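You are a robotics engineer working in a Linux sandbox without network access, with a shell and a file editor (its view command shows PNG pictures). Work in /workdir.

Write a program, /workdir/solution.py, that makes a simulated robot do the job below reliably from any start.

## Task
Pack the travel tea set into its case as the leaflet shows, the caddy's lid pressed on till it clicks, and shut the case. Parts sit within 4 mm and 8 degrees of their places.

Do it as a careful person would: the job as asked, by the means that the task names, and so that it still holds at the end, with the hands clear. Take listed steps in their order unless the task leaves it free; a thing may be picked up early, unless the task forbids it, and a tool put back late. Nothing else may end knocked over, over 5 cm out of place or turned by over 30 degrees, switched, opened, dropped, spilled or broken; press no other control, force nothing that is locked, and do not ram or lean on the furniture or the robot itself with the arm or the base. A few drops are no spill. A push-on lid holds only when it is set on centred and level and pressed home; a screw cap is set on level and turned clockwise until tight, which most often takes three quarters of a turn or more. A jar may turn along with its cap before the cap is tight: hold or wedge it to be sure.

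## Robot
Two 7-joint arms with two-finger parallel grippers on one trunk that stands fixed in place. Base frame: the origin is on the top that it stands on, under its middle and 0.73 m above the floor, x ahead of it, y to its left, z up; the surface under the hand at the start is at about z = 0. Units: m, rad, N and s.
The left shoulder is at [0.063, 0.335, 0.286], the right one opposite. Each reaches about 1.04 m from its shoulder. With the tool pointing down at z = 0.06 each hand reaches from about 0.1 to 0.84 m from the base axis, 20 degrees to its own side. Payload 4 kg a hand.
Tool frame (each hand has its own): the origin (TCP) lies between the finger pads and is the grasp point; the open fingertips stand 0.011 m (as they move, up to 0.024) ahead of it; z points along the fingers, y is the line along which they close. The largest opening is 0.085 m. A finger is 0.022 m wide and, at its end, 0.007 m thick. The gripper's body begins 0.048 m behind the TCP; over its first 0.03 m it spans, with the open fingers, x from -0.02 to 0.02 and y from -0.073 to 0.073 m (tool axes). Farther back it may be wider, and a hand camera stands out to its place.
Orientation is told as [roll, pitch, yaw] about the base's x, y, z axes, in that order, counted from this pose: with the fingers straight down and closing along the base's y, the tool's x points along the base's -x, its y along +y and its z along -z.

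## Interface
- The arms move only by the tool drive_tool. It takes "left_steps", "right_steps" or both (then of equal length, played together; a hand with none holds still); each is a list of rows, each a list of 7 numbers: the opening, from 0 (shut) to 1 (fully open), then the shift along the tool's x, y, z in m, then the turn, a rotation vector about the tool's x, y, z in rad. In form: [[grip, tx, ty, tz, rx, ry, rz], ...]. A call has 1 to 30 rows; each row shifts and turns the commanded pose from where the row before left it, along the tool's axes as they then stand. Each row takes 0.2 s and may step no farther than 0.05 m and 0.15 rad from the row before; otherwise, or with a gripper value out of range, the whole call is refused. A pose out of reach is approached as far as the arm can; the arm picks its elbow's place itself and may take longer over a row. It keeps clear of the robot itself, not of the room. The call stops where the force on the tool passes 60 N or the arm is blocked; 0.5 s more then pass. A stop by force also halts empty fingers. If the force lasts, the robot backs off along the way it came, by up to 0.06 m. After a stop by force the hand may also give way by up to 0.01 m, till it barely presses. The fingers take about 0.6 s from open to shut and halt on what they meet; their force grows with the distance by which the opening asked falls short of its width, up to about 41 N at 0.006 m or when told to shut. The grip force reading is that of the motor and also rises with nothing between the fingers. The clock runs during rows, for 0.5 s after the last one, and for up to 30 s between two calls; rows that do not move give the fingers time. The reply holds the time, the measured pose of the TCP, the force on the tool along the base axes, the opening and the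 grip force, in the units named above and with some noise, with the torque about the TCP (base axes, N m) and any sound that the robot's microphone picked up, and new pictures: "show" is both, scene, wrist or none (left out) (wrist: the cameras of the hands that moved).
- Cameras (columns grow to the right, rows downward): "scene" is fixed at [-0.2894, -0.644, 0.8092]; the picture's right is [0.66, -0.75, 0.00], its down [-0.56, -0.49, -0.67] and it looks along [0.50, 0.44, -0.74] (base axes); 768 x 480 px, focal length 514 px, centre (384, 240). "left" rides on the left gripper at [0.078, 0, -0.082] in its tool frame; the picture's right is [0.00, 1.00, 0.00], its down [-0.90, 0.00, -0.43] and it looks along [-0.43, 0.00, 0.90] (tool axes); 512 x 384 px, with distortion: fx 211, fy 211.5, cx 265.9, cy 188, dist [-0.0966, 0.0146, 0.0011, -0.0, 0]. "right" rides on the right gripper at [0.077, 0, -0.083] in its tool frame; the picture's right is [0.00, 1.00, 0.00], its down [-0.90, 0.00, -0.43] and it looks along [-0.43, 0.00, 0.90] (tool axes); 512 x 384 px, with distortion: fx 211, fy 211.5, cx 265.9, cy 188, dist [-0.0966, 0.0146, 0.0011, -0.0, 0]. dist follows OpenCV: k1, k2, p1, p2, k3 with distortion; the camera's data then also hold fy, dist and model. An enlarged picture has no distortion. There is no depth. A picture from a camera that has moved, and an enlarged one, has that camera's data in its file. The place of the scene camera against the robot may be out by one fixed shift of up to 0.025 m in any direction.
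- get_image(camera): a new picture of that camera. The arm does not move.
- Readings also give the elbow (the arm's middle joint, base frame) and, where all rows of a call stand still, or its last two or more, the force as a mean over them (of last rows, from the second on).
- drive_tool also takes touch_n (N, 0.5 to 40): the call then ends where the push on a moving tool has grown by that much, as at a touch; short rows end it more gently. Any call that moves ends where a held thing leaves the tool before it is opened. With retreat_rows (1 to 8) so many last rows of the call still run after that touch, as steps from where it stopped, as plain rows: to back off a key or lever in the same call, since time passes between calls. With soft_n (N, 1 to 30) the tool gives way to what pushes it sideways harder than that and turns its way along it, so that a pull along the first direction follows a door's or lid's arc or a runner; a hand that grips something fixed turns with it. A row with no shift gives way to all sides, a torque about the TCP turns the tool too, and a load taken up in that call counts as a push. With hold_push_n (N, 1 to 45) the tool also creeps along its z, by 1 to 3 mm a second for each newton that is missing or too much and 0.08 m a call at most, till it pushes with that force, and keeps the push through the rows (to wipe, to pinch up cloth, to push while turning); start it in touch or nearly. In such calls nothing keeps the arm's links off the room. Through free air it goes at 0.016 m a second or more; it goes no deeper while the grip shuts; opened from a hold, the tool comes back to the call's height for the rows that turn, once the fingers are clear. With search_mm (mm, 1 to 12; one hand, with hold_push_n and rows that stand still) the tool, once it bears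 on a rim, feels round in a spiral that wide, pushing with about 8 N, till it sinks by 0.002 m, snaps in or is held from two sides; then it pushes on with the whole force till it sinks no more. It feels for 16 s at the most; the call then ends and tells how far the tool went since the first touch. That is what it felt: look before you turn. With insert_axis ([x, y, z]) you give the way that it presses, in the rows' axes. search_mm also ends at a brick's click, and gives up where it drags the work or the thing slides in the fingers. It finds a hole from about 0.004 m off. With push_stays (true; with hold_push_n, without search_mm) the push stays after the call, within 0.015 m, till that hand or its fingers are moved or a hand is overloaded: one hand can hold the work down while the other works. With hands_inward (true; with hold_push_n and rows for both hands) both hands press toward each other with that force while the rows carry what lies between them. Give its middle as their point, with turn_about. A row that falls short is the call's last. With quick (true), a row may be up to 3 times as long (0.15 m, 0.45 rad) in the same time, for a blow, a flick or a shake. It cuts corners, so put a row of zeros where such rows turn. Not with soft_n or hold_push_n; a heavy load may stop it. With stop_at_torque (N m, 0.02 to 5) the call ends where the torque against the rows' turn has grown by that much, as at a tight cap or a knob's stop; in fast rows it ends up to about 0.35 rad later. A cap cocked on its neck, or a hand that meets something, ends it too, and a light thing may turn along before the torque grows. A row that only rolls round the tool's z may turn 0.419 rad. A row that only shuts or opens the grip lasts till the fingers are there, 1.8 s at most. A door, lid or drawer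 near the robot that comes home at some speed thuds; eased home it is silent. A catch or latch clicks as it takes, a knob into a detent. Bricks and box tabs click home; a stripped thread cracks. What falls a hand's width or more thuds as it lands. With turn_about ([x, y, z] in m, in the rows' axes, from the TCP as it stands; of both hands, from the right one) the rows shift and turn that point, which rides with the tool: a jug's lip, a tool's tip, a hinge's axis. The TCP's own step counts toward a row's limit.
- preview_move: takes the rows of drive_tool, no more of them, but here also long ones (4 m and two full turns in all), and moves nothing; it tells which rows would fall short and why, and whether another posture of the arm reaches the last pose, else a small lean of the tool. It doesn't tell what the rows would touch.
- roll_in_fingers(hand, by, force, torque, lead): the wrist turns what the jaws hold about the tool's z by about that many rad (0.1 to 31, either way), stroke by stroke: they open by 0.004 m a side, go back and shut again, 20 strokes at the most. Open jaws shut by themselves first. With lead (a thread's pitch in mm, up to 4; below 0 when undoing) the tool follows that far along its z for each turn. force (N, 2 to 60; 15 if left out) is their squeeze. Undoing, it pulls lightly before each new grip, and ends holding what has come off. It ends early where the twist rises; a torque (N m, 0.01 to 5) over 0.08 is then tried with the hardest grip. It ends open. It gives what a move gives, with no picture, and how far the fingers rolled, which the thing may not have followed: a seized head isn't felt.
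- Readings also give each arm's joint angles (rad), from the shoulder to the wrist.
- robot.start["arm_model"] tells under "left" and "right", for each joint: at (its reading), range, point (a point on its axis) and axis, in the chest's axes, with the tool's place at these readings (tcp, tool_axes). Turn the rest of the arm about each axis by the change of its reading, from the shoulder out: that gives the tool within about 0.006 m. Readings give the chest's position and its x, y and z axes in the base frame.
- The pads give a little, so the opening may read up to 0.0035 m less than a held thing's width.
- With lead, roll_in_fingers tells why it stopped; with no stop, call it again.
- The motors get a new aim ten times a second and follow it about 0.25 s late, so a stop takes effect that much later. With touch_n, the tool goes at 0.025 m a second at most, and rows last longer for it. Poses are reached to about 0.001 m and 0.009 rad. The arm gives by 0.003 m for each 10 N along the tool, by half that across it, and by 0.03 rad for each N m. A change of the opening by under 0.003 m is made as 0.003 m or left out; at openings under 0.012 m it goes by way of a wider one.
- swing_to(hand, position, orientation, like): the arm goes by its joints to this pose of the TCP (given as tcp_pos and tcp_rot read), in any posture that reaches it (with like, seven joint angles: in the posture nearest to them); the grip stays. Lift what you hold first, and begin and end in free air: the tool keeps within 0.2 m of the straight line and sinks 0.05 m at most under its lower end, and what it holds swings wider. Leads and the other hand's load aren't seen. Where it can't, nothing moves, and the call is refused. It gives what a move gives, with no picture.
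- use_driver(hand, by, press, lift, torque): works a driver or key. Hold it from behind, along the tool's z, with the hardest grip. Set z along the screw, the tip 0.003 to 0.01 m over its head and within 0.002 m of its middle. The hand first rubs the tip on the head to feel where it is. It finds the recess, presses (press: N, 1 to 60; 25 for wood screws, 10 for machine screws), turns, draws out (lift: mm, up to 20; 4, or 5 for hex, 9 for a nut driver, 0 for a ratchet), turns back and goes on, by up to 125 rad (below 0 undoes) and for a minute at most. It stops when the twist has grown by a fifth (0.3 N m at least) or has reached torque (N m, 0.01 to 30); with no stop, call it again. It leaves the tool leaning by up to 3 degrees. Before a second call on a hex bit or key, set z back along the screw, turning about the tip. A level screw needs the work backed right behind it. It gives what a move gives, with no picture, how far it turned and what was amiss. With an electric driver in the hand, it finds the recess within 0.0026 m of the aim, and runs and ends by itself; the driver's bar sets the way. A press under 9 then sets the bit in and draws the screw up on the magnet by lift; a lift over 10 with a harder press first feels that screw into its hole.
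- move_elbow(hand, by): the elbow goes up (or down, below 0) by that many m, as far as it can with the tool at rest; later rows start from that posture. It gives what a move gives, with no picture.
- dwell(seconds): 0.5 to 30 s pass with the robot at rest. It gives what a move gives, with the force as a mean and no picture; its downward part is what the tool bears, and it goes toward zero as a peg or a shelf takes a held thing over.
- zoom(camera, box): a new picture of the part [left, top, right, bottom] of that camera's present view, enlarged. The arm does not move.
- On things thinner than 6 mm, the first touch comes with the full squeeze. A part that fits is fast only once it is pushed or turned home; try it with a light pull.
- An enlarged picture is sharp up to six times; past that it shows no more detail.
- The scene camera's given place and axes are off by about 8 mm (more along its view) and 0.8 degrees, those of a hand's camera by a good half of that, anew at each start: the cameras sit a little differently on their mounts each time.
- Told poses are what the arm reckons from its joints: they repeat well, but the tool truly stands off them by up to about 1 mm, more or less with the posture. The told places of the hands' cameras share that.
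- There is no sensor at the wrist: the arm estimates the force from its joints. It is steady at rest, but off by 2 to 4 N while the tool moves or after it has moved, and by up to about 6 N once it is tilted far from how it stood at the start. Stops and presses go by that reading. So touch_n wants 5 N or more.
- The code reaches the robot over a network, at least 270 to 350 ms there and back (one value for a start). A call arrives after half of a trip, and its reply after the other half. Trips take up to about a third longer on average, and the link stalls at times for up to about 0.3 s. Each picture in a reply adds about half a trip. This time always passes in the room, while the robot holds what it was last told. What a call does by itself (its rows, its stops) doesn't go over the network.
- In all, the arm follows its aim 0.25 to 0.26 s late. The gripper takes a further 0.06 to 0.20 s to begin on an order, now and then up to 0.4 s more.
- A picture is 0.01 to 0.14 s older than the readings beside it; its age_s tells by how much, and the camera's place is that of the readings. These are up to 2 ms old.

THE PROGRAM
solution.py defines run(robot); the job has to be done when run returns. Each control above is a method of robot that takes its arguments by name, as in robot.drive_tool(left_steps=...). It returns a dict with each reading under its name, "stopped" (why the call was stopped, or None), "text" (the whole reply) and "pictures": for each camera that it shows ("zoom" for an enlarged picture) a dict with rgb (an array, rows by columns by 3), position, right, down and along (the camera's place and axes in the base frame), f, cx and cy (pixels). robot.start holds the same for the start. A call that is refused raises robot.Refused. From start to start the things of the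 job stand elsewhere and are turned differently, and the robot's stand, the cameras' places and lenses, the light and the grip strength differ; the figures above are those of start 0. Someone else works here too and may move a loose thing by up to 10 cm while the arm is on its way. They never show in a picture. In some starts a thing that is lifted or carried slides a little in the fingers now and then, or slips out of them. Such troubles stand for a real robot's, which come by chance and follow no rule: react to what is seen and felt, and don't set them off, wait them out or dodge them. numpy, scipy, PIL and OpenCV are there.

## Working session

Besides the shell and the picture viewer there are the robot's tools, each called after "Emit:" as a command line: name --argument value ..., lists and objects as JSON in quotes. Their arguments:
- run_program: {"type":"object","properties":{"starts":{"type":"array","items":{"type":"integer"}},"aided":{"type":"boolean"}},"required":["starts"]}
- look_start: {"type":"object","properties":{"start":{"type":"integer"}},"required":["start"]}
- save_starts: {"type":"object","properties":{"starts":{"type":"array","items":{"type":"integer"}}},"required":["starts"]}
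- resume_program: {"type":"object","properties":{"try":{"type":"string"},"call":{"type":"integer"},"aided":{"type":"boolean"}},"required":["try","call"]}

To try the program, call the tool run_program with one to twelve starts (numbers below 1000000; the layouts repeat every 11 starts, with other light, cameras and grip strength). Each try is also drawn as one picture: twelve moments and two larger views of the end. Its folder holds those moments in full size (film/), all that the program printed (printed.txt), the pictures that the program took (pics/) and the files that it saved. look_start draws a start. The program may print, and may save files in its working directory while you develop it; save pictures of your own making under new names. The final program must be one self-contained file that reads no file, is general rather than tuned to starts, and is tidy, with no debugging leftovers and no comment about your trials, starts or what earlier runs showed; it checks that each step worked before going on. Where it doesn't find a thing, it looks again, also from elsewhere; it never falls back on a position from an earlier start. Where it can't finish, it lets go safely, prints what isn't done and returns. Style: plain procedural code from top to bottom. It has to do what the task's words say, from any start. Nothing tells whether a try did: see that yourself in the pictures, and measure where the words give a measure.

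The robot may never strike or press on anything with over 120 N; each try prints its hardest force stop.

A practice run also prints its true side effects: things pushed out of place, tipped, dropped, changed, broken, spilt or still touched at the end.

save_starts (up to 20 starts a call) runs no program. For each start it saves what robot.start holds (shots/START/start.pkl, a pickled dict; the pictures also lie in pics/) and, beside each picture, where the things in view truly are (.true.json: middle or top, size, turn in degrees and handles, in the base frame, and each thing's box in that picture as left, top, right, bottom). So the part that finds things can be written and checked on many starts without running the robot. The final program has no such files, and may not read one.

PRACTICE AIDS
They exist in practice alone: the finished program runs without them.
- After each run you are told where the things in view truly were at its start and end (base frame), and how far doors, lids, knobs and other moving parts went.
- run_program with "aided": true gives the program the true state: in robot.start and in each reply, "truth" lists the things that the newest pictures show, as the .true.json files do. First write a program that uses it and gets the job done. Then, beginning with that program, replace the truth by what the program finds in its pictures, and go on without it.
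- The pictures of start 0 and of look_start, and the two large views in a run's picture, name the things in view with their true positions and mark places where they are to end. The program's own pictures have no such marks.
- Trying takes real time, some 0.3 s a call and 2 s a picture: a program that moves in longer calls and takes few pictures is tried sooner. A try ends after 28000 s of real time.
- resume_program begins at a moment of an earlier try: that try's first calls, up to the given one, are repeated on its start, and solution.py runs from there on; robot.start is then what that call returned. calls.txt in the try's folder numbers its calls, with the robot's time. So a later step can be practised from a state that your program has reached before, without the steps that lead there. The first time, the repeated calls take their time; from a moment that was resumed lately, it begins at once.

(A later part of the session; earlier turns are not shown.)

View /workdir/pics/a.png

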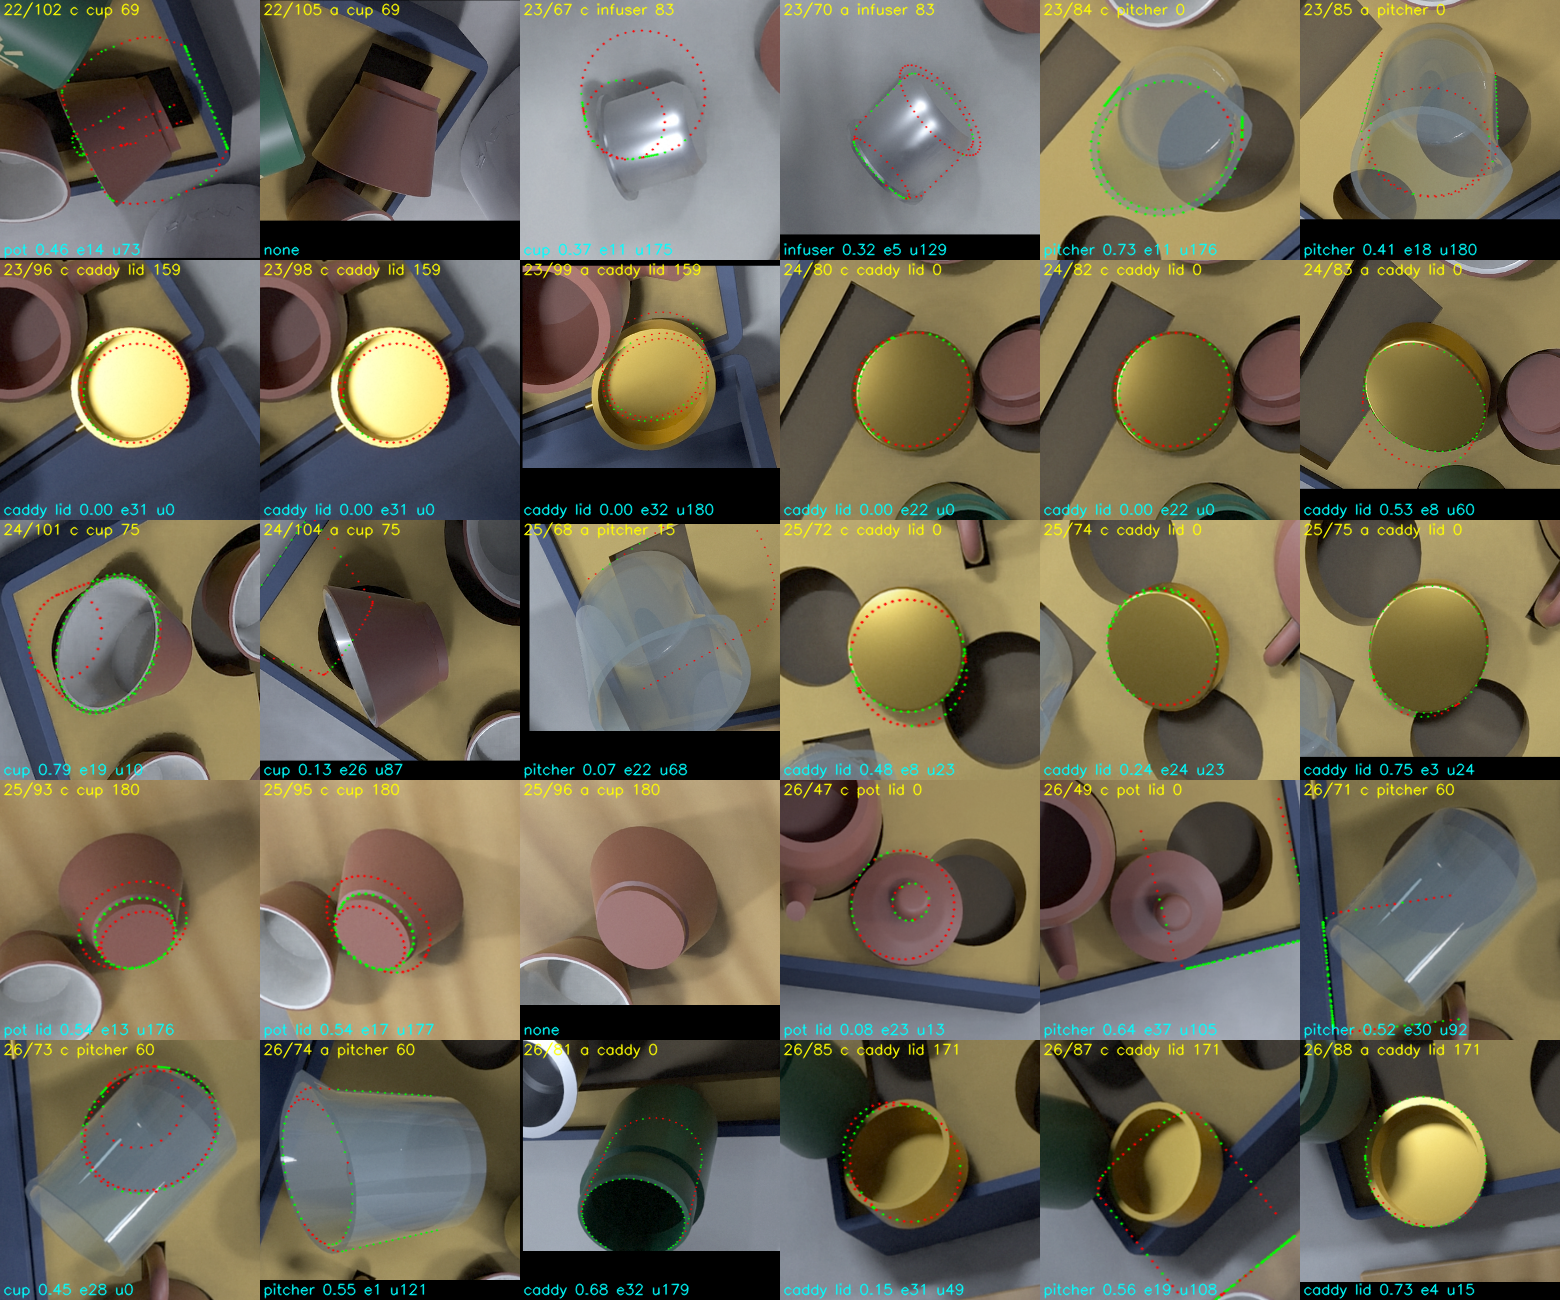

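```bash
cd /workdir/dev; wc -l src/*.py; cat build.sh; cat src/10_basics.py src/20_room.py
```

```text
  162 src/10_basics.py
  191 src/20_room.py
  229 src/30_plan.py
  196 src/40_shapes.py
  131 src/50_vision.py
  172 src/55_detect.py
  197 src/60_robot.py
  230 src/70_survey.py
  370 src/80_pack.py
  149 src/85_shut.py
 2027 total
#!/bin/bash
# usage: build.sh [dev files...]  -> solution.py
cd /workdir/dev
cat src/*.py "$@" > /workdir/solution.py
python - <<'P'
import ast
s=open('/workdir/solution.py').read().replace('@@LAY@@',open('/workdir/dev/lay.json').read());ast.parse(s);open('/workdir/solution.py','w').write(s);print(s.count('\n'),'lines')
P
"""Packs the travel tea set into its case as the leaflet shows, and shuts the case.

Lengths are in mm and angles in rad; a pose is a 4 x 4 matrix. A part's origin is the middle of
its foot, with the spout toward -x. The case's origin is the middle of its floor, with the hinge
toward +y. Things are found by fitting their edges to pictures from the hand cameras.
"""
from functools import lru_cache
from itertools import product

import cv2
import numpy as np
from numpy.lib.stride_tricks import sliding_window_view
from numpy.linalg import inv, norm
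from scipy.ndimage import gaussian_filter1d, minimum_filter1d
from scipy.sparse import csr_matrix
from scipy.sparse.csgraph import dijkstra
from scipy.spatial.transform import Rotation

X, Y, Z = np.eye(3)
FINGERS_DOWN = np.diag([-1., 1., -1., 1.])
SIDE = {'left': 1, 'right': -1}
FULL_OPENING = 85.
BOARD_TOP = 8.
LID_OPEN, LID_ON_CATCH = np.radians([108, 2.5])
LID_TOP = 82.
LEAFLET_LEAN = np.radians(27)
WALL_AT_LEAST = 630.
PATIENCE = 48

# Per part: the width that the fingers meet; how many turns leave it the same (0: any); the tilts in
# degrees at which it can be left; the ways to hold it, best first (height, how far the fingertips
# reach past that, shift along x, roll about x); the blocks that hold it, the gripped one first (half
# length, half width, bottom, top, corner radius, shift along x).
KINDS = {
    'pot': dict(width=58., same=1, rests=(0, 90, 180), holds=[(27, 7, 0, 0)],
                blocks=[(29, 29, 0, 47, 29), (11, 4, 9, 43, 3, 36), (11, 6, 21, 47, 3, -36)]),
    'infuser': dict(width=41., same=0, rests=(0, 83, 180), holds=[(31, 6, 0, 0), (12, 6, 0, 0)],
                    blocks=[(21, 21, 0, 32, 21)]),
    'pot lid': dict(width=14., same=0, rests=(0, 45), holds=[(20, 5.5, 0, 0)],
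                    blocks=[(7, 7, 11, 24.5, 7), (21.5, 21.5, 0, 9, 21.5), (13, 13, 0, 12, 13)]),
    'pitcher': dict(width=50., same=1, rests=(0, 90, 180), holds=[(48, 12, 0, 0), (34, 9, 0, 0)],
                    blocks=[(25, 25, 0, 62, 25), (5, 3, 50, 62, 3, -25)]),
    'caddy': dict(width=44., same=0, rests=(0, 90, 180), holds=[(38, 11, 0, 0), (24, 9, 0, 0)],
                  blocks=[(22, 22, 0, 44, 22), (19.3, 19.3, 0, 56, 19.3)]),
    'caddy lid': dict(width=44.4, same=0, rests=(0, 90, 180), holds=[(12, 8, 0, 0), (14, 6, 0, 0), (3, 4, 0, 0)],
                      blocks=[(22.2, 22.2, 0, 16, 22.2)]),
    'cup': dict(width=50., same=0, rests=(0, 73, 180), holds=[(31, 9, 0, 0), (31, 6, 0, 0), (12, 6, 0, 0)],
                blocks=[(25, 25, 0, 32, 25)]),
    'scoop': dict(width=26., same=2, rests=(0, 180), blocks=[(46, 13, 0, 15, 0)],
                  holds=[(13, 5, along, roll) for roll in (0, -0.2, 0.2) for along in (0, -25, 25)]),
}

# The foam's round pockets (x, y, radius) and the scoop's slot (x, y, half length, half width).
POCKETS = [(-72.3, 26.4, 29.9), (25.9, 28.5, 25.9), (94., 28.5, 22.9), (-90.3, -41.7, 21.5), (-14.2, -41.7, 21.5)]
SLOT = (72.9, -41.7, 46.9, 13.9)
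FOAM_TOP = 26.

# The leaflet's steps: the part, its seat in the case, the height of the rim that it passes on
# its way there, and the earlier step whose part it sits in or on.
STEPS = [
    ('pot', (*POCKETS[0][:2], 8.), FOAM_TOP, None),
    ('infuser', (*POCKETS[0][:2], 24.5), 55., 0),
    ('pot lid', (*POCKETS[0][:2], 50.), 56.5, 1),
    ('pitcher', (*POCKETS[1][:2], 8.), FOAM_TOP, None),
    ('caddy', (*POCKETS[2][:2], 8.), FOAM_TOP, None),
    ('caddy lid', (*POCKETS[2][:2], 52.), 64., 4),
    ('cup', (*POCKETS[3][:2], 8.), FOAM_TOP, None),
    ('cup', (*POCKETS[4][:2], 8.), FOAM_TOP, None),
    ('cup', (*POCKETS[3][:2], 17.3), 40., 6),
    ('cup', (*POCKETS[4][:2], 17.3), 40., 7),
    ('scoop', (*SLOT[:2], 20.), FOAM_TOP, None),
]

# Parts with sharp edges and little play: the half length of the rim that has to fit, and whether it
# goes over its counterpart (1) or into it (-1).
SNUG = {'caddy lid': (20., 1), 'scoop': (46., -1)}

# What the program knows and holds at present; run() fills it.
state = {}


# ---------------------------------------------------------------- poses

def pose(at=(0, 0, 0), turn=(0, 0, 0)):
    """Poses from shifts and rotation vectors, each one or many."""
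    at, turn = np.broadcast_arrays(np.asarray(at, float), np.asarray(turn, float))
    T = np.zeros(at.shape[:-1] + (4, 4))
    T[..., :3, :3] = Rotation.from_rotvec(turn.reshape(-1, 3).copy()).as_matrix().reshape(at.shape + (3,))
    T[..., :3, 3], T[..., 3, 3] = at, 1
    return T


def about(axis, angle):
    return pose(turn=np.multiply.outer(angle, axis))


def shift(axis, length):
    return pose(np.multiply.outer(length, axis))


def origin(T):
    return T[..., :3, 3]


def turn_of(T):
    return Rotation.from_matrix(T[..., :3, :3].reshape(-1, 3, 3)).as_rotvec().reshape(T.shape[:-2] + (3,))


def turned(T, vectors):
    return vectors @ np.swapaxes(T[..., :3, :3], -1, -2)


def placed(T, points):
    return turned(T, points) + T[..., None, :3, 3]


def dot(a, b):
    return (a * b).sum(-1)


def unit(v):
    return v / (norm(v, axis=-1, keepdims=True) + 1e-12)


def tilt_of(T):
    return np.arccos(np.clip(np.abs(T[..., 2, 2]), 0, 1))


def upset_of(T):
    """How far the z axis is turned from straight up."""
    return np.arccos(np.clip(T[..., 2, 2], -1, 1))


def yaw_of(T):
    return np.arctan2(T[..., 1, 0] - T[..., 0, 1], T[..., 0, 0] + T[..., 1, 1])


def levelled(T):
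    """The pose set flat on the table."""
    return pose(origin(T) * [1, 1, 0], yaw_of(T) * Z)


def apart(A, B):
    """The distance and the angle between two poses."""
    return norm(origin(A) - origin(B), axis=-1), norm(turn_of(inv(A) @ B), axis=-1)


def every(*values):
    """All combinations of the values, as one flat array for each."""
    return [grid.ravel() for grid in np.meshgrid(*values, indexing='ij')]


def between(poses, step=4., angle=0.03):
    """Closely spaced poses on straight lines through the given ones."""
    path = [poses[0]]
    for A, B in zip(poses[:-1], poses[1:]):
        distance, swing = apart(A, B)
        share = np.linspace(0, 1, int(max(distance / step, swing / angle)) + 2)[1:]
        path.extend(shift(origin(B) - origin(A), share) @ A @ about(turn_of(inv(A) @ B), share))


# ---------------------------------------------------------------- the arms and what stands in their way

def other_hand(hand):
    return 'left' if hand == 'right' else 'right'


def shoulder(hand):
    return np.array([60., 330. * SIDE[hand], 286.])


def posture(hand, T):
    """Joint angles, elbow, wrist and slack to the nearest limit (below 0: out of reach), elbow up."""
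    upper, fore = 420., 315.
    wrist = origin(T) - 309.5 * T[..., :3, 2]
    arm = wrist - shoulder(hand)
    reach = norm(arm, axis=-1)
    span = np.clip(reach, 110, upper + fore - 1)
    heading = np.arctan2(arm[..., 1], arm[..., 0])
    rise = np.arcsin(arm[..., 2] / reach) + np.arccos((upper ** 2 + span ** 2 - fore ** 2) / (2 * upper * span))
    out = unit(arm * [1, 1, 0])
    elbow = shoulder(hand) + upper * (np.cos(rise)[..., None] * out + np.sin(rise)[..., None] * Z)
    forearm, across, fingers = unit(wrist - elbow), np.cross(Z, out), T[..., :3, 2]
    hinge = unit(np.cross(forearm, fingers))
    roll = np.arctan2(dot(np.cross(across, hinge), forearm), dot(across, hinge))
    bend = np.arccos(np.clip(dot(forearm, fingers), -1, 1))
    spin = np.arctan2(dot(np.cross(-hinge, T[..., :3, 1]), fingers), dot(-hinge, T[..., :3, 1]))
    fold = np.arccos((span ** 2 - upper ** 2 - fore ** 2) / (2 * upper * fore))
    side = SIDE[hand]
    joints = np.stack([-side * heading, np.pi / 2 - rise, 0 * rise, fold, side * roll, bend, side * spin], -1)
    slack = np.min([(reach - 252) / 100, (718 - reach) / 100, 2.6 - np.abs(heading), 2.5 - np.abs(roll),
                    2 * (bend - 0.25), 2 * (1.97 - bend), 2.85 - np.abs(spin)], axis=0)
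    return joints, elbow, wrist, slack


def high_pose(hand, heading, radius=380.):
    """Fingers down, above everything on the table, with the camera away from the shoulder."""
    foot = pose(shoulder(hand) * [1, 1, 0]) @ about(Z, heading)
    return foot @ pose((radius, 0, 380), np.pi * Z) @ FINGERS_DOWN


def rest_pose(hand):
    return high_pose(hand, SIDE[hand] * 1.0)


def fingertip(opening):
    """How far the fingertips stand ahead of the tool's origin."""
    return np.sqrt(57.5 ** 2 - (opening / 2 - 5.5) ** 2) - 33


def gripper_balls(opening):
    """The gripper with its cameras and wrist as balls (x, y, z, radius) in the tool's frame."""
    tip, half = fingertip(opening), opening / 2
    finger = [(x, half + 3.5, tip - back, 3.5) for x in (-7.5, 0, 7.5) for back in (3.5, 11, 19, 27, 35)]
    finger += [(0, half + 7.5, tip - back, 7) for back in (14, 24, 34)]
    finger += [(x, half + 6, tip - 47, 7.5) for x in (-12, 0, 12)]
    finger += [(0, half + 16, tip - 51, 15), (0, 29 + 0.66 * half, -56, 17),
               (0, 47 + 0.26 * half, -78, 19), (0, 23, -67, 20), (0, 23, -88, 20), (59, 28, -152, 24)]
    middle = [(0, 0, -67, 20), (-37, 0, -98, 18), (-37, 0, -110, 18), (76, 0, -96, 22), (87, 0, -103, 23),
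              (55, 0, -115, 20), (59, 0, -152, 24), (0, 0, -265, 50), (0, 0, -310, 58)]
    middle += [(0, 0, -back, 40) for back in (118, 150, 185, 220)]
    return np.vstack([finger, np.array(finger) * [1, -1, 1, 1], middle])


def part_balls(kind, T):
    """Points all over a part that stands at T, as balls of no size."""
    points = []
    for length, width, bottom, top, corner, *ahead in KINDS[kind]['blocks']:
        x, y, z = every(*[np.linspace(a, b, int((b - a) / 16) + 2)
                          for a, b in ((-length, length), (-width, width), (bottom, top))])
        flat = np.c_[x, y]
        core = np.clip(flat, [corner - length, corner - width], [length - corner, width - corner])
        flat = core + unit(flat - core) * np.minimum(norm(flat - core, axis=1, keepdims=True), corner)
        outside = (np.abs(x) == length) | (np.abs(y) == width) | (z == bottom)
        points.append(np.c_[flat + [sum(ahead), 0], z][outside])
    points = placed(T, np.vstack(points))
    return np.c_[points, np.zeros(len(points))]


def arm_balls(hand, T, balls):
    """Middles and radii, in the base frame, of the tool's balls and of more along the arm."""
    _, elbow, wrist, _ = posture(hand, T)
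    links = [wrist + share * (elbow - wrist) for share in (0.25, 0.5, 0.75)]
    links += [elbow + share * (shoulder(hand) - elbow) for share in (0, 0.2, 0.4)]
    middles = np.concatenate([placed(T, balls[:, :3]), np.stack(links, -2)], -2)
    return middles, np.r_[balls[:, 3], 55, 55, 55, 70, 60, 55]


def block(T, length, width, bottom, top, corner=0, ahead=0):
    """An upright box in the frame T, with rounded corners: a cylinder where they meet."""
    middle = T @ pose((ahead, 0, (bottom + top) / 2))
    half = np.array([length, width, (top - bottom) / 2])
    return inv(middle), half, corner, origin(middle), np.abs(middle[:3, :3]) @ half


def gap(points, solid):
    """The distance of points from a block, below 0 inside it."""
    to_block, half, corner = solid[:3]
    x, y, z = (np.abs(placed(to_block, points)) - half + [corner, corner, 0]).T
    flat = np.hypot(np.maximum(x, 0), np.maximum(y, 0)) + np.minimum(np.maximum(x, y), 0) - corner
    return np.hypot(np.maximum(flat, 0), np.maximum(z, 0)) + np.minimum(np.maximum(flat, z), 0)


def clearance(middles, radii, solids, enough=30.):
    """The least gap between the solids and the balls along the last axis, counted up to enough."""
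    points = middles.reshape(-1, 3)
    radii = np.broadcast_to(radii, middles.shape[:-1]).ravel()
    least = np.full(len(points), enough)
    low = points[:, 2] - radii - enough
    for solid in solids:
        middle, extent = solid[3:]
        near = np.flatnonzero(low < middle[2] + extent[2])
        for axis in (1, 0):
            near = near[np.abs(points[near, axis] - middle[axis]) < extent[axis] + radii[near] + enough]
        least[near] = np.minimum(least[near], gap(points[near], solid) - radii[near])
    return least.reshape(middles.shape[:-1]).min(-1)


def room(hand, T, balls, solids):
    """The clearance of the whole arm with its tool at T, and the slack of its joints."""
    slack = np.asarray(posture(hand, T)[3])
    gaps, near = np.full(slack.shape, -1.), (slack > -0.6) & (T[..., 2, 2] < -0.1)
    if near.any():
        middles, radii = arm_balls(hand, T[near], balls)
        over_boards = (middles[..., 2] - radii)[..., radii > 10].min(-1) - BOARD_TOP
        gaps[near] = np.minimum(clearance(middles, radii, solids), over_boards)
    return gaps, slack


def lid_frame(case, angle):
    """The frame in which the lid, opened by that angle, has the coordinates of the shut lid."""
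    return case @ pose((0, 78, 30)) @ about(X, -angle) @ pose((0, -78, -30))


def part_solids(kind, T):
    return [block(T, *sizes) for sizes in KINDS[kind]['blocks']]


def lid_solids(case):
    lid = lid_frame(case, state['lid'])
    return [block(lid, 130, 77, 30, LID_TOP + 2), block(lid @ shift(Y, -85), 16, 8.5, 36, 40)]


def case_solids():
    case = state['case']
    return ([block(case, 130, 77, 0, FOAM_TOP)]
            + [block(case @ shift(Y, y), 130, 2.5, 0, 30) for y in (-74.5, 74.5)]
            + [block(case, 2.5, 77, 0, 30, 0, x) for x in (-127.5, 127.5)])


def stand_solids():
    """The camera pole with its foot, and the columns of both arms."""
    solids = [block(pose(), 85, 50, 0, 130, 45, -30), block(about(Y, -0.2), 35, 35, 0, 1200, 35)]
    for hand in SIDE:
        foot = pose(shoulder(hand) * [1, 1, 0])
        solids += [block(foot, 53, 53, 0, 150, 53), block(foot, 66, 66, 150, 340, 66)]
    return solids


def wall_solid():
    """The wall, which stands close behind the leaflet's prop and behind the case."""
    distance = WALL_AT_LEAST if state['leaflet'] is None else state['leaflet'][0, 3] + 222
    if state['case'] is not None:
        distance = max(distance, placed(state['case'], np.transpose(every((-130, 130), (-77, 77), [0])))[:, 0].max() + 60)
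    return block(pose((distance + 150, 0, 0)), 150, 2000, -50, 2000)


def leaflet_solids():
    """The leaflet and the prop behind it."""
    if state['leaflet'] is None:
        return []
    return [block(state['leaflet'] @ about(X, -LEAFLET_LEAN) @ shift(Y, 30), 212, 32, 0, 300),
            block(state['leaflet'] @ shift(Y, 155), 212, 40, 0, 200)]


def scenery(but=None):
    """All that stands on and by the table; but is a part, 'case' or 'lid' to leave out."""
    solids = stand_solids() + [wall_solid()] + leaflet_solids()
    if state['case'] is not None:
        solids += ([] if but == 'case' else case_solids()) + ([] if but == 'lid' else lid_solids(state['case']))
    return solids + [solid for part in state['parts'] if part is not but
                     for solid in part_solids(part['kind'], part['pose'])]


def solids_for(hand, but=None):
    """All that the hand must not touch: the scenery, the table and the other arm at rest."""
    other = other_hand(hand)
    middles, radii = arm_balls(other, rest_pose(other), np.array([(0, 0, -90, 105), (0, 0, -260, 70)]))
    arm = [block(pose(middle), r + 15, r + 15, -r - 15, r + 15, r) for middle, r in zip(middles, radii)]
    return scenery(but) + arm + [block(pose(), 2000, 2000, -50, 3)]
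```

```bash
cd /workdir/dev; cat src/30_plan.py src/40_shapes.py
```

```text
# ---------------------------------------------------------------- planning

def strain(gaps, slack, least):
    """The cost of standing this near to things and to the joints' limits; endless if too near."""
    cost = (np.maximum(22 - gaps, 0) / 10) ** 2 + 8 * np.maximum(0.5 - slack, 0) ** 2 + 40 * np.maximum(0.1 - slack, 0)
    return np.where((gaps >= least) & (slack > 0), cost, np.inf)


def passable(hand, path, balls, solids, least):
    gaps, slack = room(hand, path, balls, solids)
    jumps = np.abs(np.diff(posture(hand, path)[0], axis=0)).max(axis=1)
    return (gaps >= least) & (slack > min(slack[0], slack[-1], 0) - 0.05) & np.r_[True, jumps < 0.5]


def lattice(hand, A, B, twist):
    """Poses on an arc round the shoulder from A to B, with copies moved sideways and upward."""
    centre = shoulder(hand) * [1, 1, 0]
    a, b = [complex(*(origin(T) - centre)[:2]) for T in (A, B)]
    count = int(max(apart(A, B)[0] / 28, abs(twist) / 0.16, apart(A, B)[1] / 0.16)) + 3
    share = np.linspace(0, 1, count)
    headings = np.angle([a, b])
    spot = np.interp(share, [0, 1], np.abs([a, b])) * np.exp(1j * np.interp(share, [0, 1], headings))
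    arc = about(Z, twist * share) @ about(turn_of(about(Z, -twist) @ B @ inv(A)), share) @ A
    arc[:, :3, 3] = centre + np.c_[spot.real, spot.imag, np.interp(share, [0, 1], [A[2, 3], B[2, 3]])]
    way = (b - a) * 1j if abs(b - a) > 30 else a
    sideways, up = every(np.arange(-6, 7) * 30., np.arange(12) * 28.)
    moves = pose(np.outer(sideways, unit(np.array([way.real, way.imag, 0]))) + np.outer(up, Z))
    return (moves @ arc[:, None]).reshape(count, 13, 12, 4, 4)


def cheapest_way(nodes, joints, cost, first, last):
    """The cheapest chain of neighbouring lattice nodes from the first to the last, or None."""
    number = np.arange(cost.size).reshape(cost.shape)
    starts, ends = [], []
    for step in zip(*every((0, 1), (-1, 0, 1), (-1, 0, 1))):
        source = tuple(slice(max(-s, 0), n - max(s, 0)) for s, n in zip(step, cost.shape))
        target = tuple(slice(max(s, 0), n - max(-s, 0)) for s, n in zip(step, cost.shape))
        starts.append(number[source].ravel())
        ends.append(number[target].ravel())
    i, j, cost = np.concatenate(starts), np.concatenate(ends), cost.ravel()
    open_ = np.isfinite(cost[i] + cost[j]) & (np.abs(joints[i] - joints[j]).max(axis=1) < 0.8)
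    i, j = i[open_], j[open_]
    weight = (norm(origin(nodes[i]) - origin(nodes[j]), axis=1) + 5) * (cost[i] + cost[j])
    total, before = dijkstra(csr_matrix((weight, (i, j)), (cost.size,) * 2), indices=first, return_predecessors=True)
    if not np.isfinite(total[last]):
        return None
    chain = [last]
    while chain[-1] != first:
        chain.append(before[chain[-1]])
    return chain[::-1]


def direct_route(hand, A, B, balls, solids):
    """A free path from A to B that keeps low and away from things, or None."""
    ends, cramp = np.min(room(hand, np.array([A, B]), balls, solids), axis=1)
    line = between([A, B])
    if apart(A, B)[0] < 200 and passable(hand, line, balls, solids, min(ends - 1, 15)).all():
        return line
    change = posture(hand, B)[0] - posture(hand, A)[0]
    expected = -SIDE[hand] * (change[0] + change[6] + 0.4 * change[4])
    twists = yaw_of(B @ inv(A)) + 2 * np.pi * np.arange(-1, 2)
    for twist in sorted(twists[np.abs(twists - expected) < 4], key=lambda t: abs(t - expected)):
        grid = lattice(hand, A, B, twist)
        nodes = grid.reshape(-1, 4, 4)
        joints = posture(hand, nodes)[0]
        gaps, slack = room(hand, nodes, balls, solids)
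        cost = 1 + strain(gaps, slack - min(cramp - 0.03, 0), 4) + nodes[:, 2, 3] / 150
        first, last = np.ravel_multi_index(([0, len(grid) - 1], [6, 6], [0, 0]), grid.shape[:3])
        cost[[first, last]] = 1
        for _ in range(8):
            chain = cheapest_way(nodes, joints, cost.reshape(grid.shape[:3]), first, last)
            if chain is None:
                break
            path = between(nodes[chain])
            free = passable(hand, path, balls, solids, min(ends - 1, 4))
            if free.all():
                return path
            nearest = np.argmin(norm(origin(nodes[chain]) - origin(path[np.argmin(free)]), axis=1))
            cost[chain[int(np.clip(nearest, 1, len(chain) - 2))]] = np.inf
    return None


def route(hand, A, B, balls, solids):
    """A free path from A to B, if need be by way of a pose in free air, or None."""
    path = direct_route(hand, A, B, balls, solids)
    headings = [np.angle(complex(*(spot - shoulder(hand))[:2])) for spot in (origin(A + B) / 2, origin(A), origin(B))]
    for stop in [high_pose(hand, heading) for heading in headings] + [backed_off(A), backed_off(B)]:
        if path is None and room(hand, stop, balls, solids)[0] > 10:
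            legs = [direct_route(hand, A, stop, balls, solids), direct_route(hand, stop, B, balls, solids)]
            path = np.concatenate(legs) if all(leg is not None for leg in legs) else None
    return path


@lru_cache
def holds(kind):
    """Tool poses in a part's frame, one column for each side of the part, and the cost of each."""
    shape = KINDS[kind]
    sides = np.radians([0, 180] if kind == 'scoop' else np.arange(0, 360, 15))
    rank, lean, side = every(range(len(shape['holds'])), np.radians(np.arange(-176, 177, 8)), sides)
    height, bite, along, roll = np.array(shape['holds'], float)[rank].T
    touch = np.c_[-5 * np.clip(1.15 * np.sin(2 * lean), -1, 1), 0 * lean, fingertip(shape['width']) - bite]
    tools = (pose(np.c_[along, 0 * along, height]) @ about(X, roll) @ about(Z, side) @ about(Y, lean)
             @ FINGERS_DOWN @ pose(-touch))
    cost = 0.1 * np.abs(along) + 20 * np.abs(roll) + 1.2 * (rank > 0) + 3 * np.abs(np.sin(side)) * (shape['same'] == 1)
    cost[(height < shape['holds'][0][0] / 2) & (np.abs(lean) < 1.2)] = np.inf
    own = part_solids(kind, pose())
    for opening, solids in ((wide_opening(kind), own), (shape['width'], own[1:])):
        balls = gripper_balls(opening)
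        cost[clearance(placed(tools, balls[:, :3]), balls[:, 3], solids) < 1.5] = np.inf
    return tools.reshape(-1, len(sides), 4, 4), cost.reshape(-1, len(sides))


def wide_opening(kind):
    return KINDS[kind]['width'] + 16


def loose_opening(kind):
    return KINDS[kind]['width'] + 8


def backed_off(T, length=70.):
    return T @ shift(Z, -length)


def lifted(T):
    """Where a part that is gripped at T is taken first: up, and back from under any overhang."""
    return pose(-70 * T[..., :3, 2] * [1, 1, 0] + 35 * Z) @ T


def pick_cost(hand, part, tools):
    """The cost of reaching each tool pose with open fingers, gripping the part and lifting it."""
    kind = part['kind']
    wide, shut = gripper_balls(wide_opening(kind)), gripper_balls(KINDS[kind]['width'])
    others, cost = solids_for(hand, part), 0
    for T, balls, least in ((tools, wide, 2.5), (tools, shut, 2.5), (backed_off(tools, 35), wide, 2.5),
                            (backed_off(tools), wide, 6), (lifted(tools), shut, 6)):
        cost = cost + strain(*room(hand, T, balls, others), least) / 3
    return cost


def seat_cost(hand, part, tools, depth):
    """The cost of lowering the part by depth to each tool pose, and how far above it to let go."""
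    loose, solids = gripper_balls(loose_opening(part['kind'])), solids_for(hand, part)
    tips, drop = loose[loose[:, 2] > loose[0, 2] - 16], np.full(tools.shape[:-2], 11.)
    for height in np.arange(10., -1, -1):
        free = clearance(placed(shift(Z, height) @ tools, tips[:, :3]), tips[:, 3], solids, 2.) >= 1.3
        drop = np.where(free & (drop == height + 1), height, drop)
    end, cost = shift(Z, drop) @ tools, np.where(drop < min(11, depth - 2), 0.5 * drop, np.inf)
    for T, least in ((end, 1.3), (shift(Z, depth / 2 + 8) @ tools, 2), (shift(Z, depth + 16) @ tools, 5),
                     (backed_off(end, 30), 2), (backed_off(end), 5)):
        cost = cost + strain(*room(hand, T, loose, solids), least) / 3
    return cost, drop


def same_turns(kind):
    count = KINDS[kind]['same'] or 24
    return about(Z, 2 * np.pi * np.arange(count) / count)


def where_finite(cost, measure, tools):
    """The measure of the tool poses whose cost is finite, else endless."""
    values, open_ = np.full(cost.shape, np.inf), np.isfinite(cost)
    if open_.any():
        values[open_] = measure(tools[open_])
    return values


def best_holds(part, seat, depth):
    """(cost, hand, hold) for each way to take the part that also lets it reach the seat, best first.
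    The hand should lean little both where it takes the part and where it has righted it."""
    tools, own_cost = holds(part['kind'])
    sides, found = tools.shape[1], []
    leans = np.array([upset_of(T @ tools @ FINGERS_DOWN) for T in (part['pose'], pose())])
    leans[1] = np.abs(leans[1] - np.pi / 2 * (upset_of(part['pose']) > 2.2))
    own_cost = np.where(leans[0] < 1.3, own_cost + (5 * leans ** 2 + 1.5 * leans).mean(0), np.inf)
    for hand in SIDE:
        total = own_cost + where_finite(own_cost, lambda T: pick_cost(hand, part, T), part['pose'] @ tools)
        if seat is not None:
            useful = total.min(1, keepdims=True) + np.where(leans[1] < 1.3, 0, np.inf)
            there = where_finite(useful, lambda T: seat_cost(hand, part, T, depth)[0], seat @ tools)
            spins = [posture(hand, T @ tools)[0][..., 6] for T in (part['pose'], seat)]
            total = total + np.min([np.roll(there, k, 1) + 0.2 * np.abs(np.roll(spins[1], k, 1) - spins[0])
                                    for k in range(0, sides, sides // len(same_turns(part['kind'])))], axis=0)
        total += 0.7 * (hand != state['hand'])
        found += [(total[index], hand, tools[index]) for index in zip(*np.nonzero(np.isfinite(total)))]
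    return sorted(found, key=lambda way: way[0])


def tab_pinch(case, angle, lean, skew, camera_side):
    """The tool pinching the lid's tab by its side edges; it leans to the front and is skewed sideways."""
    spot = origin(lid_frame(pose(), angle) @ pose((0, -91, 38)))
    return (case @ pose(spot) @ about(X, lean) @ about(Y, skew) @ about(Z, camera_side * np.pi / 2) @ FINGERS_DOWN
            @ pose((3.5 * camera_side, 0, 7.5 - fingertip(32))))


def lid_swings():
    """(cost, hand, tool poses, last lid angle) for each way to lead the lid down by its tab, best first."""
    case, found = state['case'], []
    angles = np.linspace(state['lid'], np.radians(3), 22)
    leans = np.radians(np.arange(-60, 76, 5))
    pinched, wide = gripper_balls(32), gripper_balls(44)
    for hand, skew, camera_side in product(SIDE, np.radians([0, 5, -5, 10, -10]), (1, -1)):
        solids = solids_for(hand, 'lid')
        tools = np.array([tab_pinch(case, angle, leans, skew, camera_side) for angle in angles])
        cost = strain(*room(hand, tools, wide, solids), 5)
        for k, angle in enumerate(angles):
            shell = [block(lid_frame(case, angle), 130, 77, 30, LID_TOP + 2)]
            cost[k, np.minimum(*[room(hand, tools[k], b, shell)[0] for b in (pinched, wide)]) < 1.2] = np.inf
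        cost[0] += strain(*room(hand, backed_off(tools[0]), wide, solids + lid_solids(case)), 6)
        joints = posture(hand, tools)[0]
        change = leans[:, None] - leans
        totals, came_from = [cost[0]], []
        for k in range(1, len(angles)):
            pivot = np.abs(change + angles[k] - angles[k - 1]) * (12 if angles[k] > 1.3 else 2)
            smooth = (np.abs(change) < 0.2) & (np.abs(joints[k][:, None] - joints[k - 1]).max(-1) < 0.8)
            step = np.where(smooth, totals[-1] + pivot, np.inf)
            if not np.isfinite(step.min(1) + cost[k]).any():
                break
            totals.append(step.min(1) + cost[k])
            came_from.append(step.argmin(1))
        chain = [int(np.argmin(totals[-1]))]
        for sources in came_from[::-1]:
            chain.insert(0, sources[chain[0]])
        last = angles[len(chain) - 1]
        if last < 0.8:
            found.append((totals[-1].min() + 300 * last + 60 * abs(skew), hand, tools[np.arange(len(chain)), chain], last))
    return sorted(found, key=lambda way: way[0])


# ---------------------------------------------------------------- how the things look

# A cue is the way in which the colour changes (red, green, blue) on going outward over an edge.
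ANY, LIGHTER, DARKER = (0, 0, 0), (0.4, 0.4, 0.2), (-0.2, -0.4, -0.4)
LESS_RED, LESS_YELLOW, LESS_BLUE, DULLER = (-1, 1, 0), (-0.3, -0.3, 0.6), (0.5, 0.3, -0.8), (-0.5, -0.5, 0.2)

# Colours as ranges of log(red / green) and log(green / blue), counted from those of the grey table.
COLOURS = {
    'grey': ((-0.07, 0.07), (-0.12, 0.12)), 'glass': ((-0.07, 0.16), (-0.08, 0.32)),
    'red': ((0.17, 0.7), (0, 0.27)), 'brown': ((0.14, 0.55), (0.05, 0.5)), 'green': ((-1.2, -0.12), (0, 0.6)),
    'gold': ((0.1, 0.45), (0.68, 1.6)), 'yellow': ((0.1, 0.3), (0.52, 0.85)), 'blue': ((-0.4, -0.07), (-0.8, -0.17)),
    'wood': ((0.15, 0.32), (0.27, 0.58)),
}

# Where in the case the rim of an empty pocket looks like a part's outline.
LOOKALIKES = [('pot', (*POCKETS[0][:2], 0)), ('scoop', (*SLOT[:2], 11))] + [('pot lid', (x, y, 17)) for x, y, _ in POCKETS[2:]]

# An edge shows as an outline (one of its faces is turned to the camera), as a crease (both are), or
# inside a vessel, through its mouth.
OUTLINE, CREASE, INSIDE = 1, 2, 3


def edge(points, along, outward, face, other_face, cue, shows):
    """Samples of an edge, each with seven rows of three numbers."""
    return np.stack(np.broadcast_arrays(points, along, outward, face, other_face, cue, [shows] * 3), 1).astype(float)


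def moved(T, edges):
    edges = edges.copy()
    edges[:, :5] = turned(T, edges[:, :5])
    edges[:, 0] += origin(T)
    return edges


def circle(count=48, phase=0.):
    angles = 2 * np.pi * (np.arange(count) + phase) / count
    return np.c_[np.cos(angles), np.sin(angles), 0 * angles]


def ring(radius, height, cue, wall=Z, shows=CREASE, count=48):
    """A circular edge between a level face and a wall that faces this way at the ring's +x side."""
    out = circle(count)
    return edge(radius * out + height * Z, np.cross(Z, out), out, Z, wall[0] * out + wall[2] * Z, cue, shows)


def underside(radius, height, count=48):
    """A circular edge of a face that is turned down."""
    return moved(about(X, np.pi), ring(radius, -height, ANY, count=count))


def outline(profile, cue, count=48):
    """The silhouette of a body of revolution, from its (radius, height) corners, foot first."""
    profile, out = np.array(profile, float), circle(count)
    slopes = unit(np.vstack([(1, 0), np.diff(profile, axis=0), (-1, 0)]))
    edges = []
    for k, (radius, height) in enumerate(profile):
        faces = [dz * out - dr * Z for dr, dz in slopes[k:k + 2]]
        edges.append(edge(radius * out + height * Z, np.cross(Z, out), out, *faces, cue, OUTLINE))
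    for a, b, (dr, dz) in zip(profile, profile[1:], slopes[1:]):
        faces = [dz * circle(count, phase) - dr * Z for phase in (-0.5, 0.5)]
        pieces = int(norm(b - a) / 3 + 0.5)
        for radius, height in a + np.outer((np.arange(pieces) + 0.5) / max(pieces, 1), b - a):
            edges.append(edge(radius * out + height * Z, dr * out + dz * Z, out, *faces, cue, OUTLINE))
    return np.vstack(edges)


def tube(line, cue):
    """The silhouette of a bent tube through (x, z, radius) points."""
    edges = []
    for (x0, z0, r0), (x1, z1, r1) in zip(line, line[1:]):
        piece = outline([(r0, 0), (r1, np.hypot(x1 - x0, z1 - z0))], cue, 24)[48:]
        edges.append(moved(pose((x0, 0, z0), Y * np.arctan2(x1 - x0, z1 - z0)), piece))
    return np.vstack(edges)


def line(a, b, outward, cue, faces=(Z, Z), shows=CREASE, step=4.):
    a, b = np.array(a, float), np.array(b, float)
    count = int(norm(b - a) / step) + 1
    points = a + np.outer((np.arange(count) + 0.5) / count, b - a)
    return edge(points, unit(b - a), outward, *faces, cue, shows)


def polygon(corners, height, cue, step=4.):
    """The edges of a flat figure whose corners run counterclockwise."""
    corners = np.c_[corners, np.full(len(corners), height)]
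    return np.vstack([line(a, b, unit(np.cross(b - a, Z)), cue, step=step)
                      for a, b in zip(corners, np.roll(corners, -1, 0))])


def rectangle(x, y, length, width):
    return [(x - length, y - width), (x + length, y - width), (x + length, y + width), (x - length, y + width)]


def prism(section, length, cue, step, shows=OUTLINE):
    """The edges of a bar along x, from the counterclockwise (y, z) corners of its section."""
    corners = np.c_[np.zeros(len(section)), section]
    faces = unit(np.cross(np.roll(corners, -1, 0) - corners, X))
    edges = []
    for a, b, face, before in zip(corners, np.roll(corners, -1, 0), faces, np.roll(faces, 1, 0)):
        edges.append(line(a - length * X, a + length * X, face + before, cue, (face, before), shows, step))
        edges += [line(a + length * end, b + length * end, face + end, cue, (face, end), shows, step / 2)
                  for end in (X, -X)]
    return np.vstack(edges)


def spouted_ring(radius, height, spout):
    """A ring of the pitcher's rim, drawn out to its spout."""
    edges, off = ring(radius, height, ANY, count=96), np.abs(np.arange(96) - 48)
    edges[:, 0] += spout * np.maximum(1 - off / 9, 0)[:, None] ** 1.5 * circle(96)
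    edges[:, 1] = unit(np.roll(edges[:, 0], -1, 0) - np.roll(edges[:, 0], 1, 0))
    return edges[(off % 2 == 1) | (off < 9) & (off > 0)]


def spots(colour, radius, height, count=12):
    return [(colour, point) for point in radius * circle(count) + height * Z]


def case_look():
    """The rims of the foam's pockets and the case's walls, with marks on the foam and in the open lid."""
    edges = [moved(pose((x, y, 0)), ring(radius, FOAM_TOP, LIGHTER)) for x, y, radius in POCKETS]
    edges = [edges[0][3:-2], *edges[1:], polygon(rectangle(*SLOT), FOAM_TOP, LIGHTER, 3)]
    for out, reach, span in ((X, 125, 62 * Y), (-X, 125, 62 * Y), (-Y, 72, 115 * X), (Y, 72, 115 * X)):
        lines = [(0.2, FOAM_TOP, DULLER, (Z, -out), CREASE), (0, 30, LESS_YELLOW, (Z, -out), OUTLINE)]
        if out[1] < 1:
            lines += [(4.5, 30, LESS_BLUE, (Z, out), OUTLINE), (4.7, 0, LESS_BLUE, (-Z, out), OUTLINE)]
        for farther, height, *rest in lines:
            middle = (reach + farther) * out + height * Z
            edges.append(line(middle - span, middle + span, out, *rest, 5))
    marks = [('yellow', (x, y, FOAM_TOP)) for x, y in ((-52, -60), (-52, -35), (-112, -8), (-30, -8), (18, -18),
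                                                       (18, -62), (62, -12), (110, -12), (70, -64))]
    marks += [('blue', point) for point in placed(lid_frame(pose(), LID_OPEN), np.transpose(every((-90, 0, 90), (-50, 0), [60])))]
    return np.vstack(edges), marks, []


def leaflet_look():
    """The leaflet's lower edge and the three pictures of the shut case above it."""
    face = about(X, np.pi / 2 - LEAFLET_LEAN)
    figures = [rectangle(121.5, 51, 51.5, 32), [(-93, 29), (-1, 11), (12, 50), (12, 73), (-78, 91), (-93, 53)],
               [(-197, 37), (-134, 26), (-125, 54), (-125, 66), (-188, 78), (-197, 53)]]
    edges = [polygon(figure, 0, LIGHTER, 8) for figure in figures] + [line(-200 * X, 200 * X, -Y, DARKER, step=12)]
    marks = [('blue', (x, y, 0)) for x in (-175, -145, -65, -20, 90, 150) for y in (48, 62)]
    marks += [('grey', (x, y, 0)) for x in (-108, 28, 56, 188) for y in (25, 50, 75)]
    return moved(face, np.vstack(edges)), [(colour, face[:3, :3] @ point) for colour, point in marks], []


@lru_cache
def look_of(kind):
    """A thing's edges, points on it with their colours, and discs (radius, height) that hide its own edges, mouth first."""
    discs = []
    if kind == 'pot':
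        handle = [(x, z, 3.6) for x, z in ((28, 38.5), (38, 39), (43.2, 34.3), (43.2, 18.7), (37.6, 12.6))]
        edges = [outline([(20, 0), (26.8, 8.2), (28.9, 16), (29, 28.5), (26, 40.6), (22, 47)], ANY),
                 ring(18.4, 47, LIGHTER), ring(22, 47, ANY, X + Z), underside(20, 0), tube(handle, ANY),
                 tube([(-29.6, 26.2, 6.3), (-35.8, 31, 5.3), (-43.1, 44.7, 3.4)], ANY),
                 moved(pose((-43.1, 0, 44.7), -0.5 * Y), ring(3.4, 0, ANY, count=12))]
        marks, discs = spots('red', 23, 44), [(28, 30), (25, 40), (21, 46.5), (28, 16)]
    elif kind == 'infuser':
        edges = [ring(21, 32, ANY), ring(16.25, 32, ANY), ring(14, 1.9, ANY, shows=INSIDE, count=32),
                 outline([(15, 0), (17.85, 4.3), (17.85, 30)], ANY), underside(21, 30.4), underside(15, 0, 32)]
        marks, discs = spots('grey', 18.5, 32) + spots('grey', 8, 32, 4), [(16, 32), (20.5, 30.5), (17.5, 4.5), (17.5, 17)]
    elif kind == 'pot lid':
        edges = [outline([(21.4, 7), (21.45, 9.5)], ANY), outline([(14.5, 0), (15.6, 1.2), (15.6, 6.5)], ANY, 32),
                 outline([(4.5, 15), (6.9, 17.3), (6.9, 22.2), (4, 24.5)], ANY, 16),
                 underside(14.5, 0, 32), underside(15.6, 6.9, 32)]
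        marks, discs = spots('red', 16, 11) + spots('red', 7, 14, 4), [(21, 8), (15.2, 1.3)]
    elif kind == 'pitcher':
        body = outline([(22, 0), (25, 3), (25, 52)], ANY)
        edges = [spouted_ring(25.4, 62, 4.6), spouted_ring(22.9, 62, 4.2), body[body[:, 0, 2] < 52], underside(22, 0)]
        marks = spots('glass', 14, 45)
    elif kind == 'caddy':
        edges = [outline([(21, 0), (21.95, 1.5), (21.95, 44)], ANY), ring(21.95, 44, ANY, X),
                 ring(17.45, 56, LIGHTER), ring(19.05, 56, ANY), underside(21, 0)]
        marks, discs = spots('green', 15, 50, 8) + spots('green', 15, 25, 8), [(19, 55.9), (19, 50)]
    elif kind == 'caddy lid':
        edges = [outline([(22, 0), (22, 14.2), (20.8, 16)], ANY), ring(21.5, 14.8, ANY, X),
                 underside(22, 0), underside(19.7, 0)]
        marks = spots('gold', 17, 16) + spots('gold', 8, 16, 4)
    elif kind == 'cup':
        edges = [outline([(16.5, 4.7), (25, 32)], ANY), ring(23.8, 32, DARKER, count=64),
                 ring(15.55, 9.3, ANY, shows=INSIDE, count=24), underside(15, 0, 32)]
        marks, discs = spots('grey', 19, 32) + spots('grey', 8, 32, 4), [(22, 31.9)]
    elif kind == 'scoop':
        half = [(7, 0), (12.9, 6.5), (12.9, 15), (10.1, 15), (10.1, 7.2), (5.4, 3.3)]
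        section = half + [(-y, z) for y, z in half[::-1]]
        edges = [prism(section, 45.8, ANY, 5), prism(section, 45.8, ANY, 12, CREASE)]
        marks = [('brown', (x, y, 11)) for x in np.arange(-40, 41, 16) for y in (-8, 8)]
    elif kind == 'lid':
        corners = circle(12, 0.5)[:, :2]
        shell = prism(6 * corners + np.sign(corners) * [71.1, 124.1], 26, ANY, 10)
        edges = [moved(pose(56 * Z, np.pi / 2 * Y), shell), prism(rectangle(-85, 38, 8.5, 2), 15.7, LESS_RED, 6)]
        marks = [('blue', (x, y, LID_TOP)) for x in (-100, 0, 100) for y in (-50, 50)]
    else:
        return case_look() if kind == 'case' else leaflet_look()
    return np.vstack(edges), marks, discs
```

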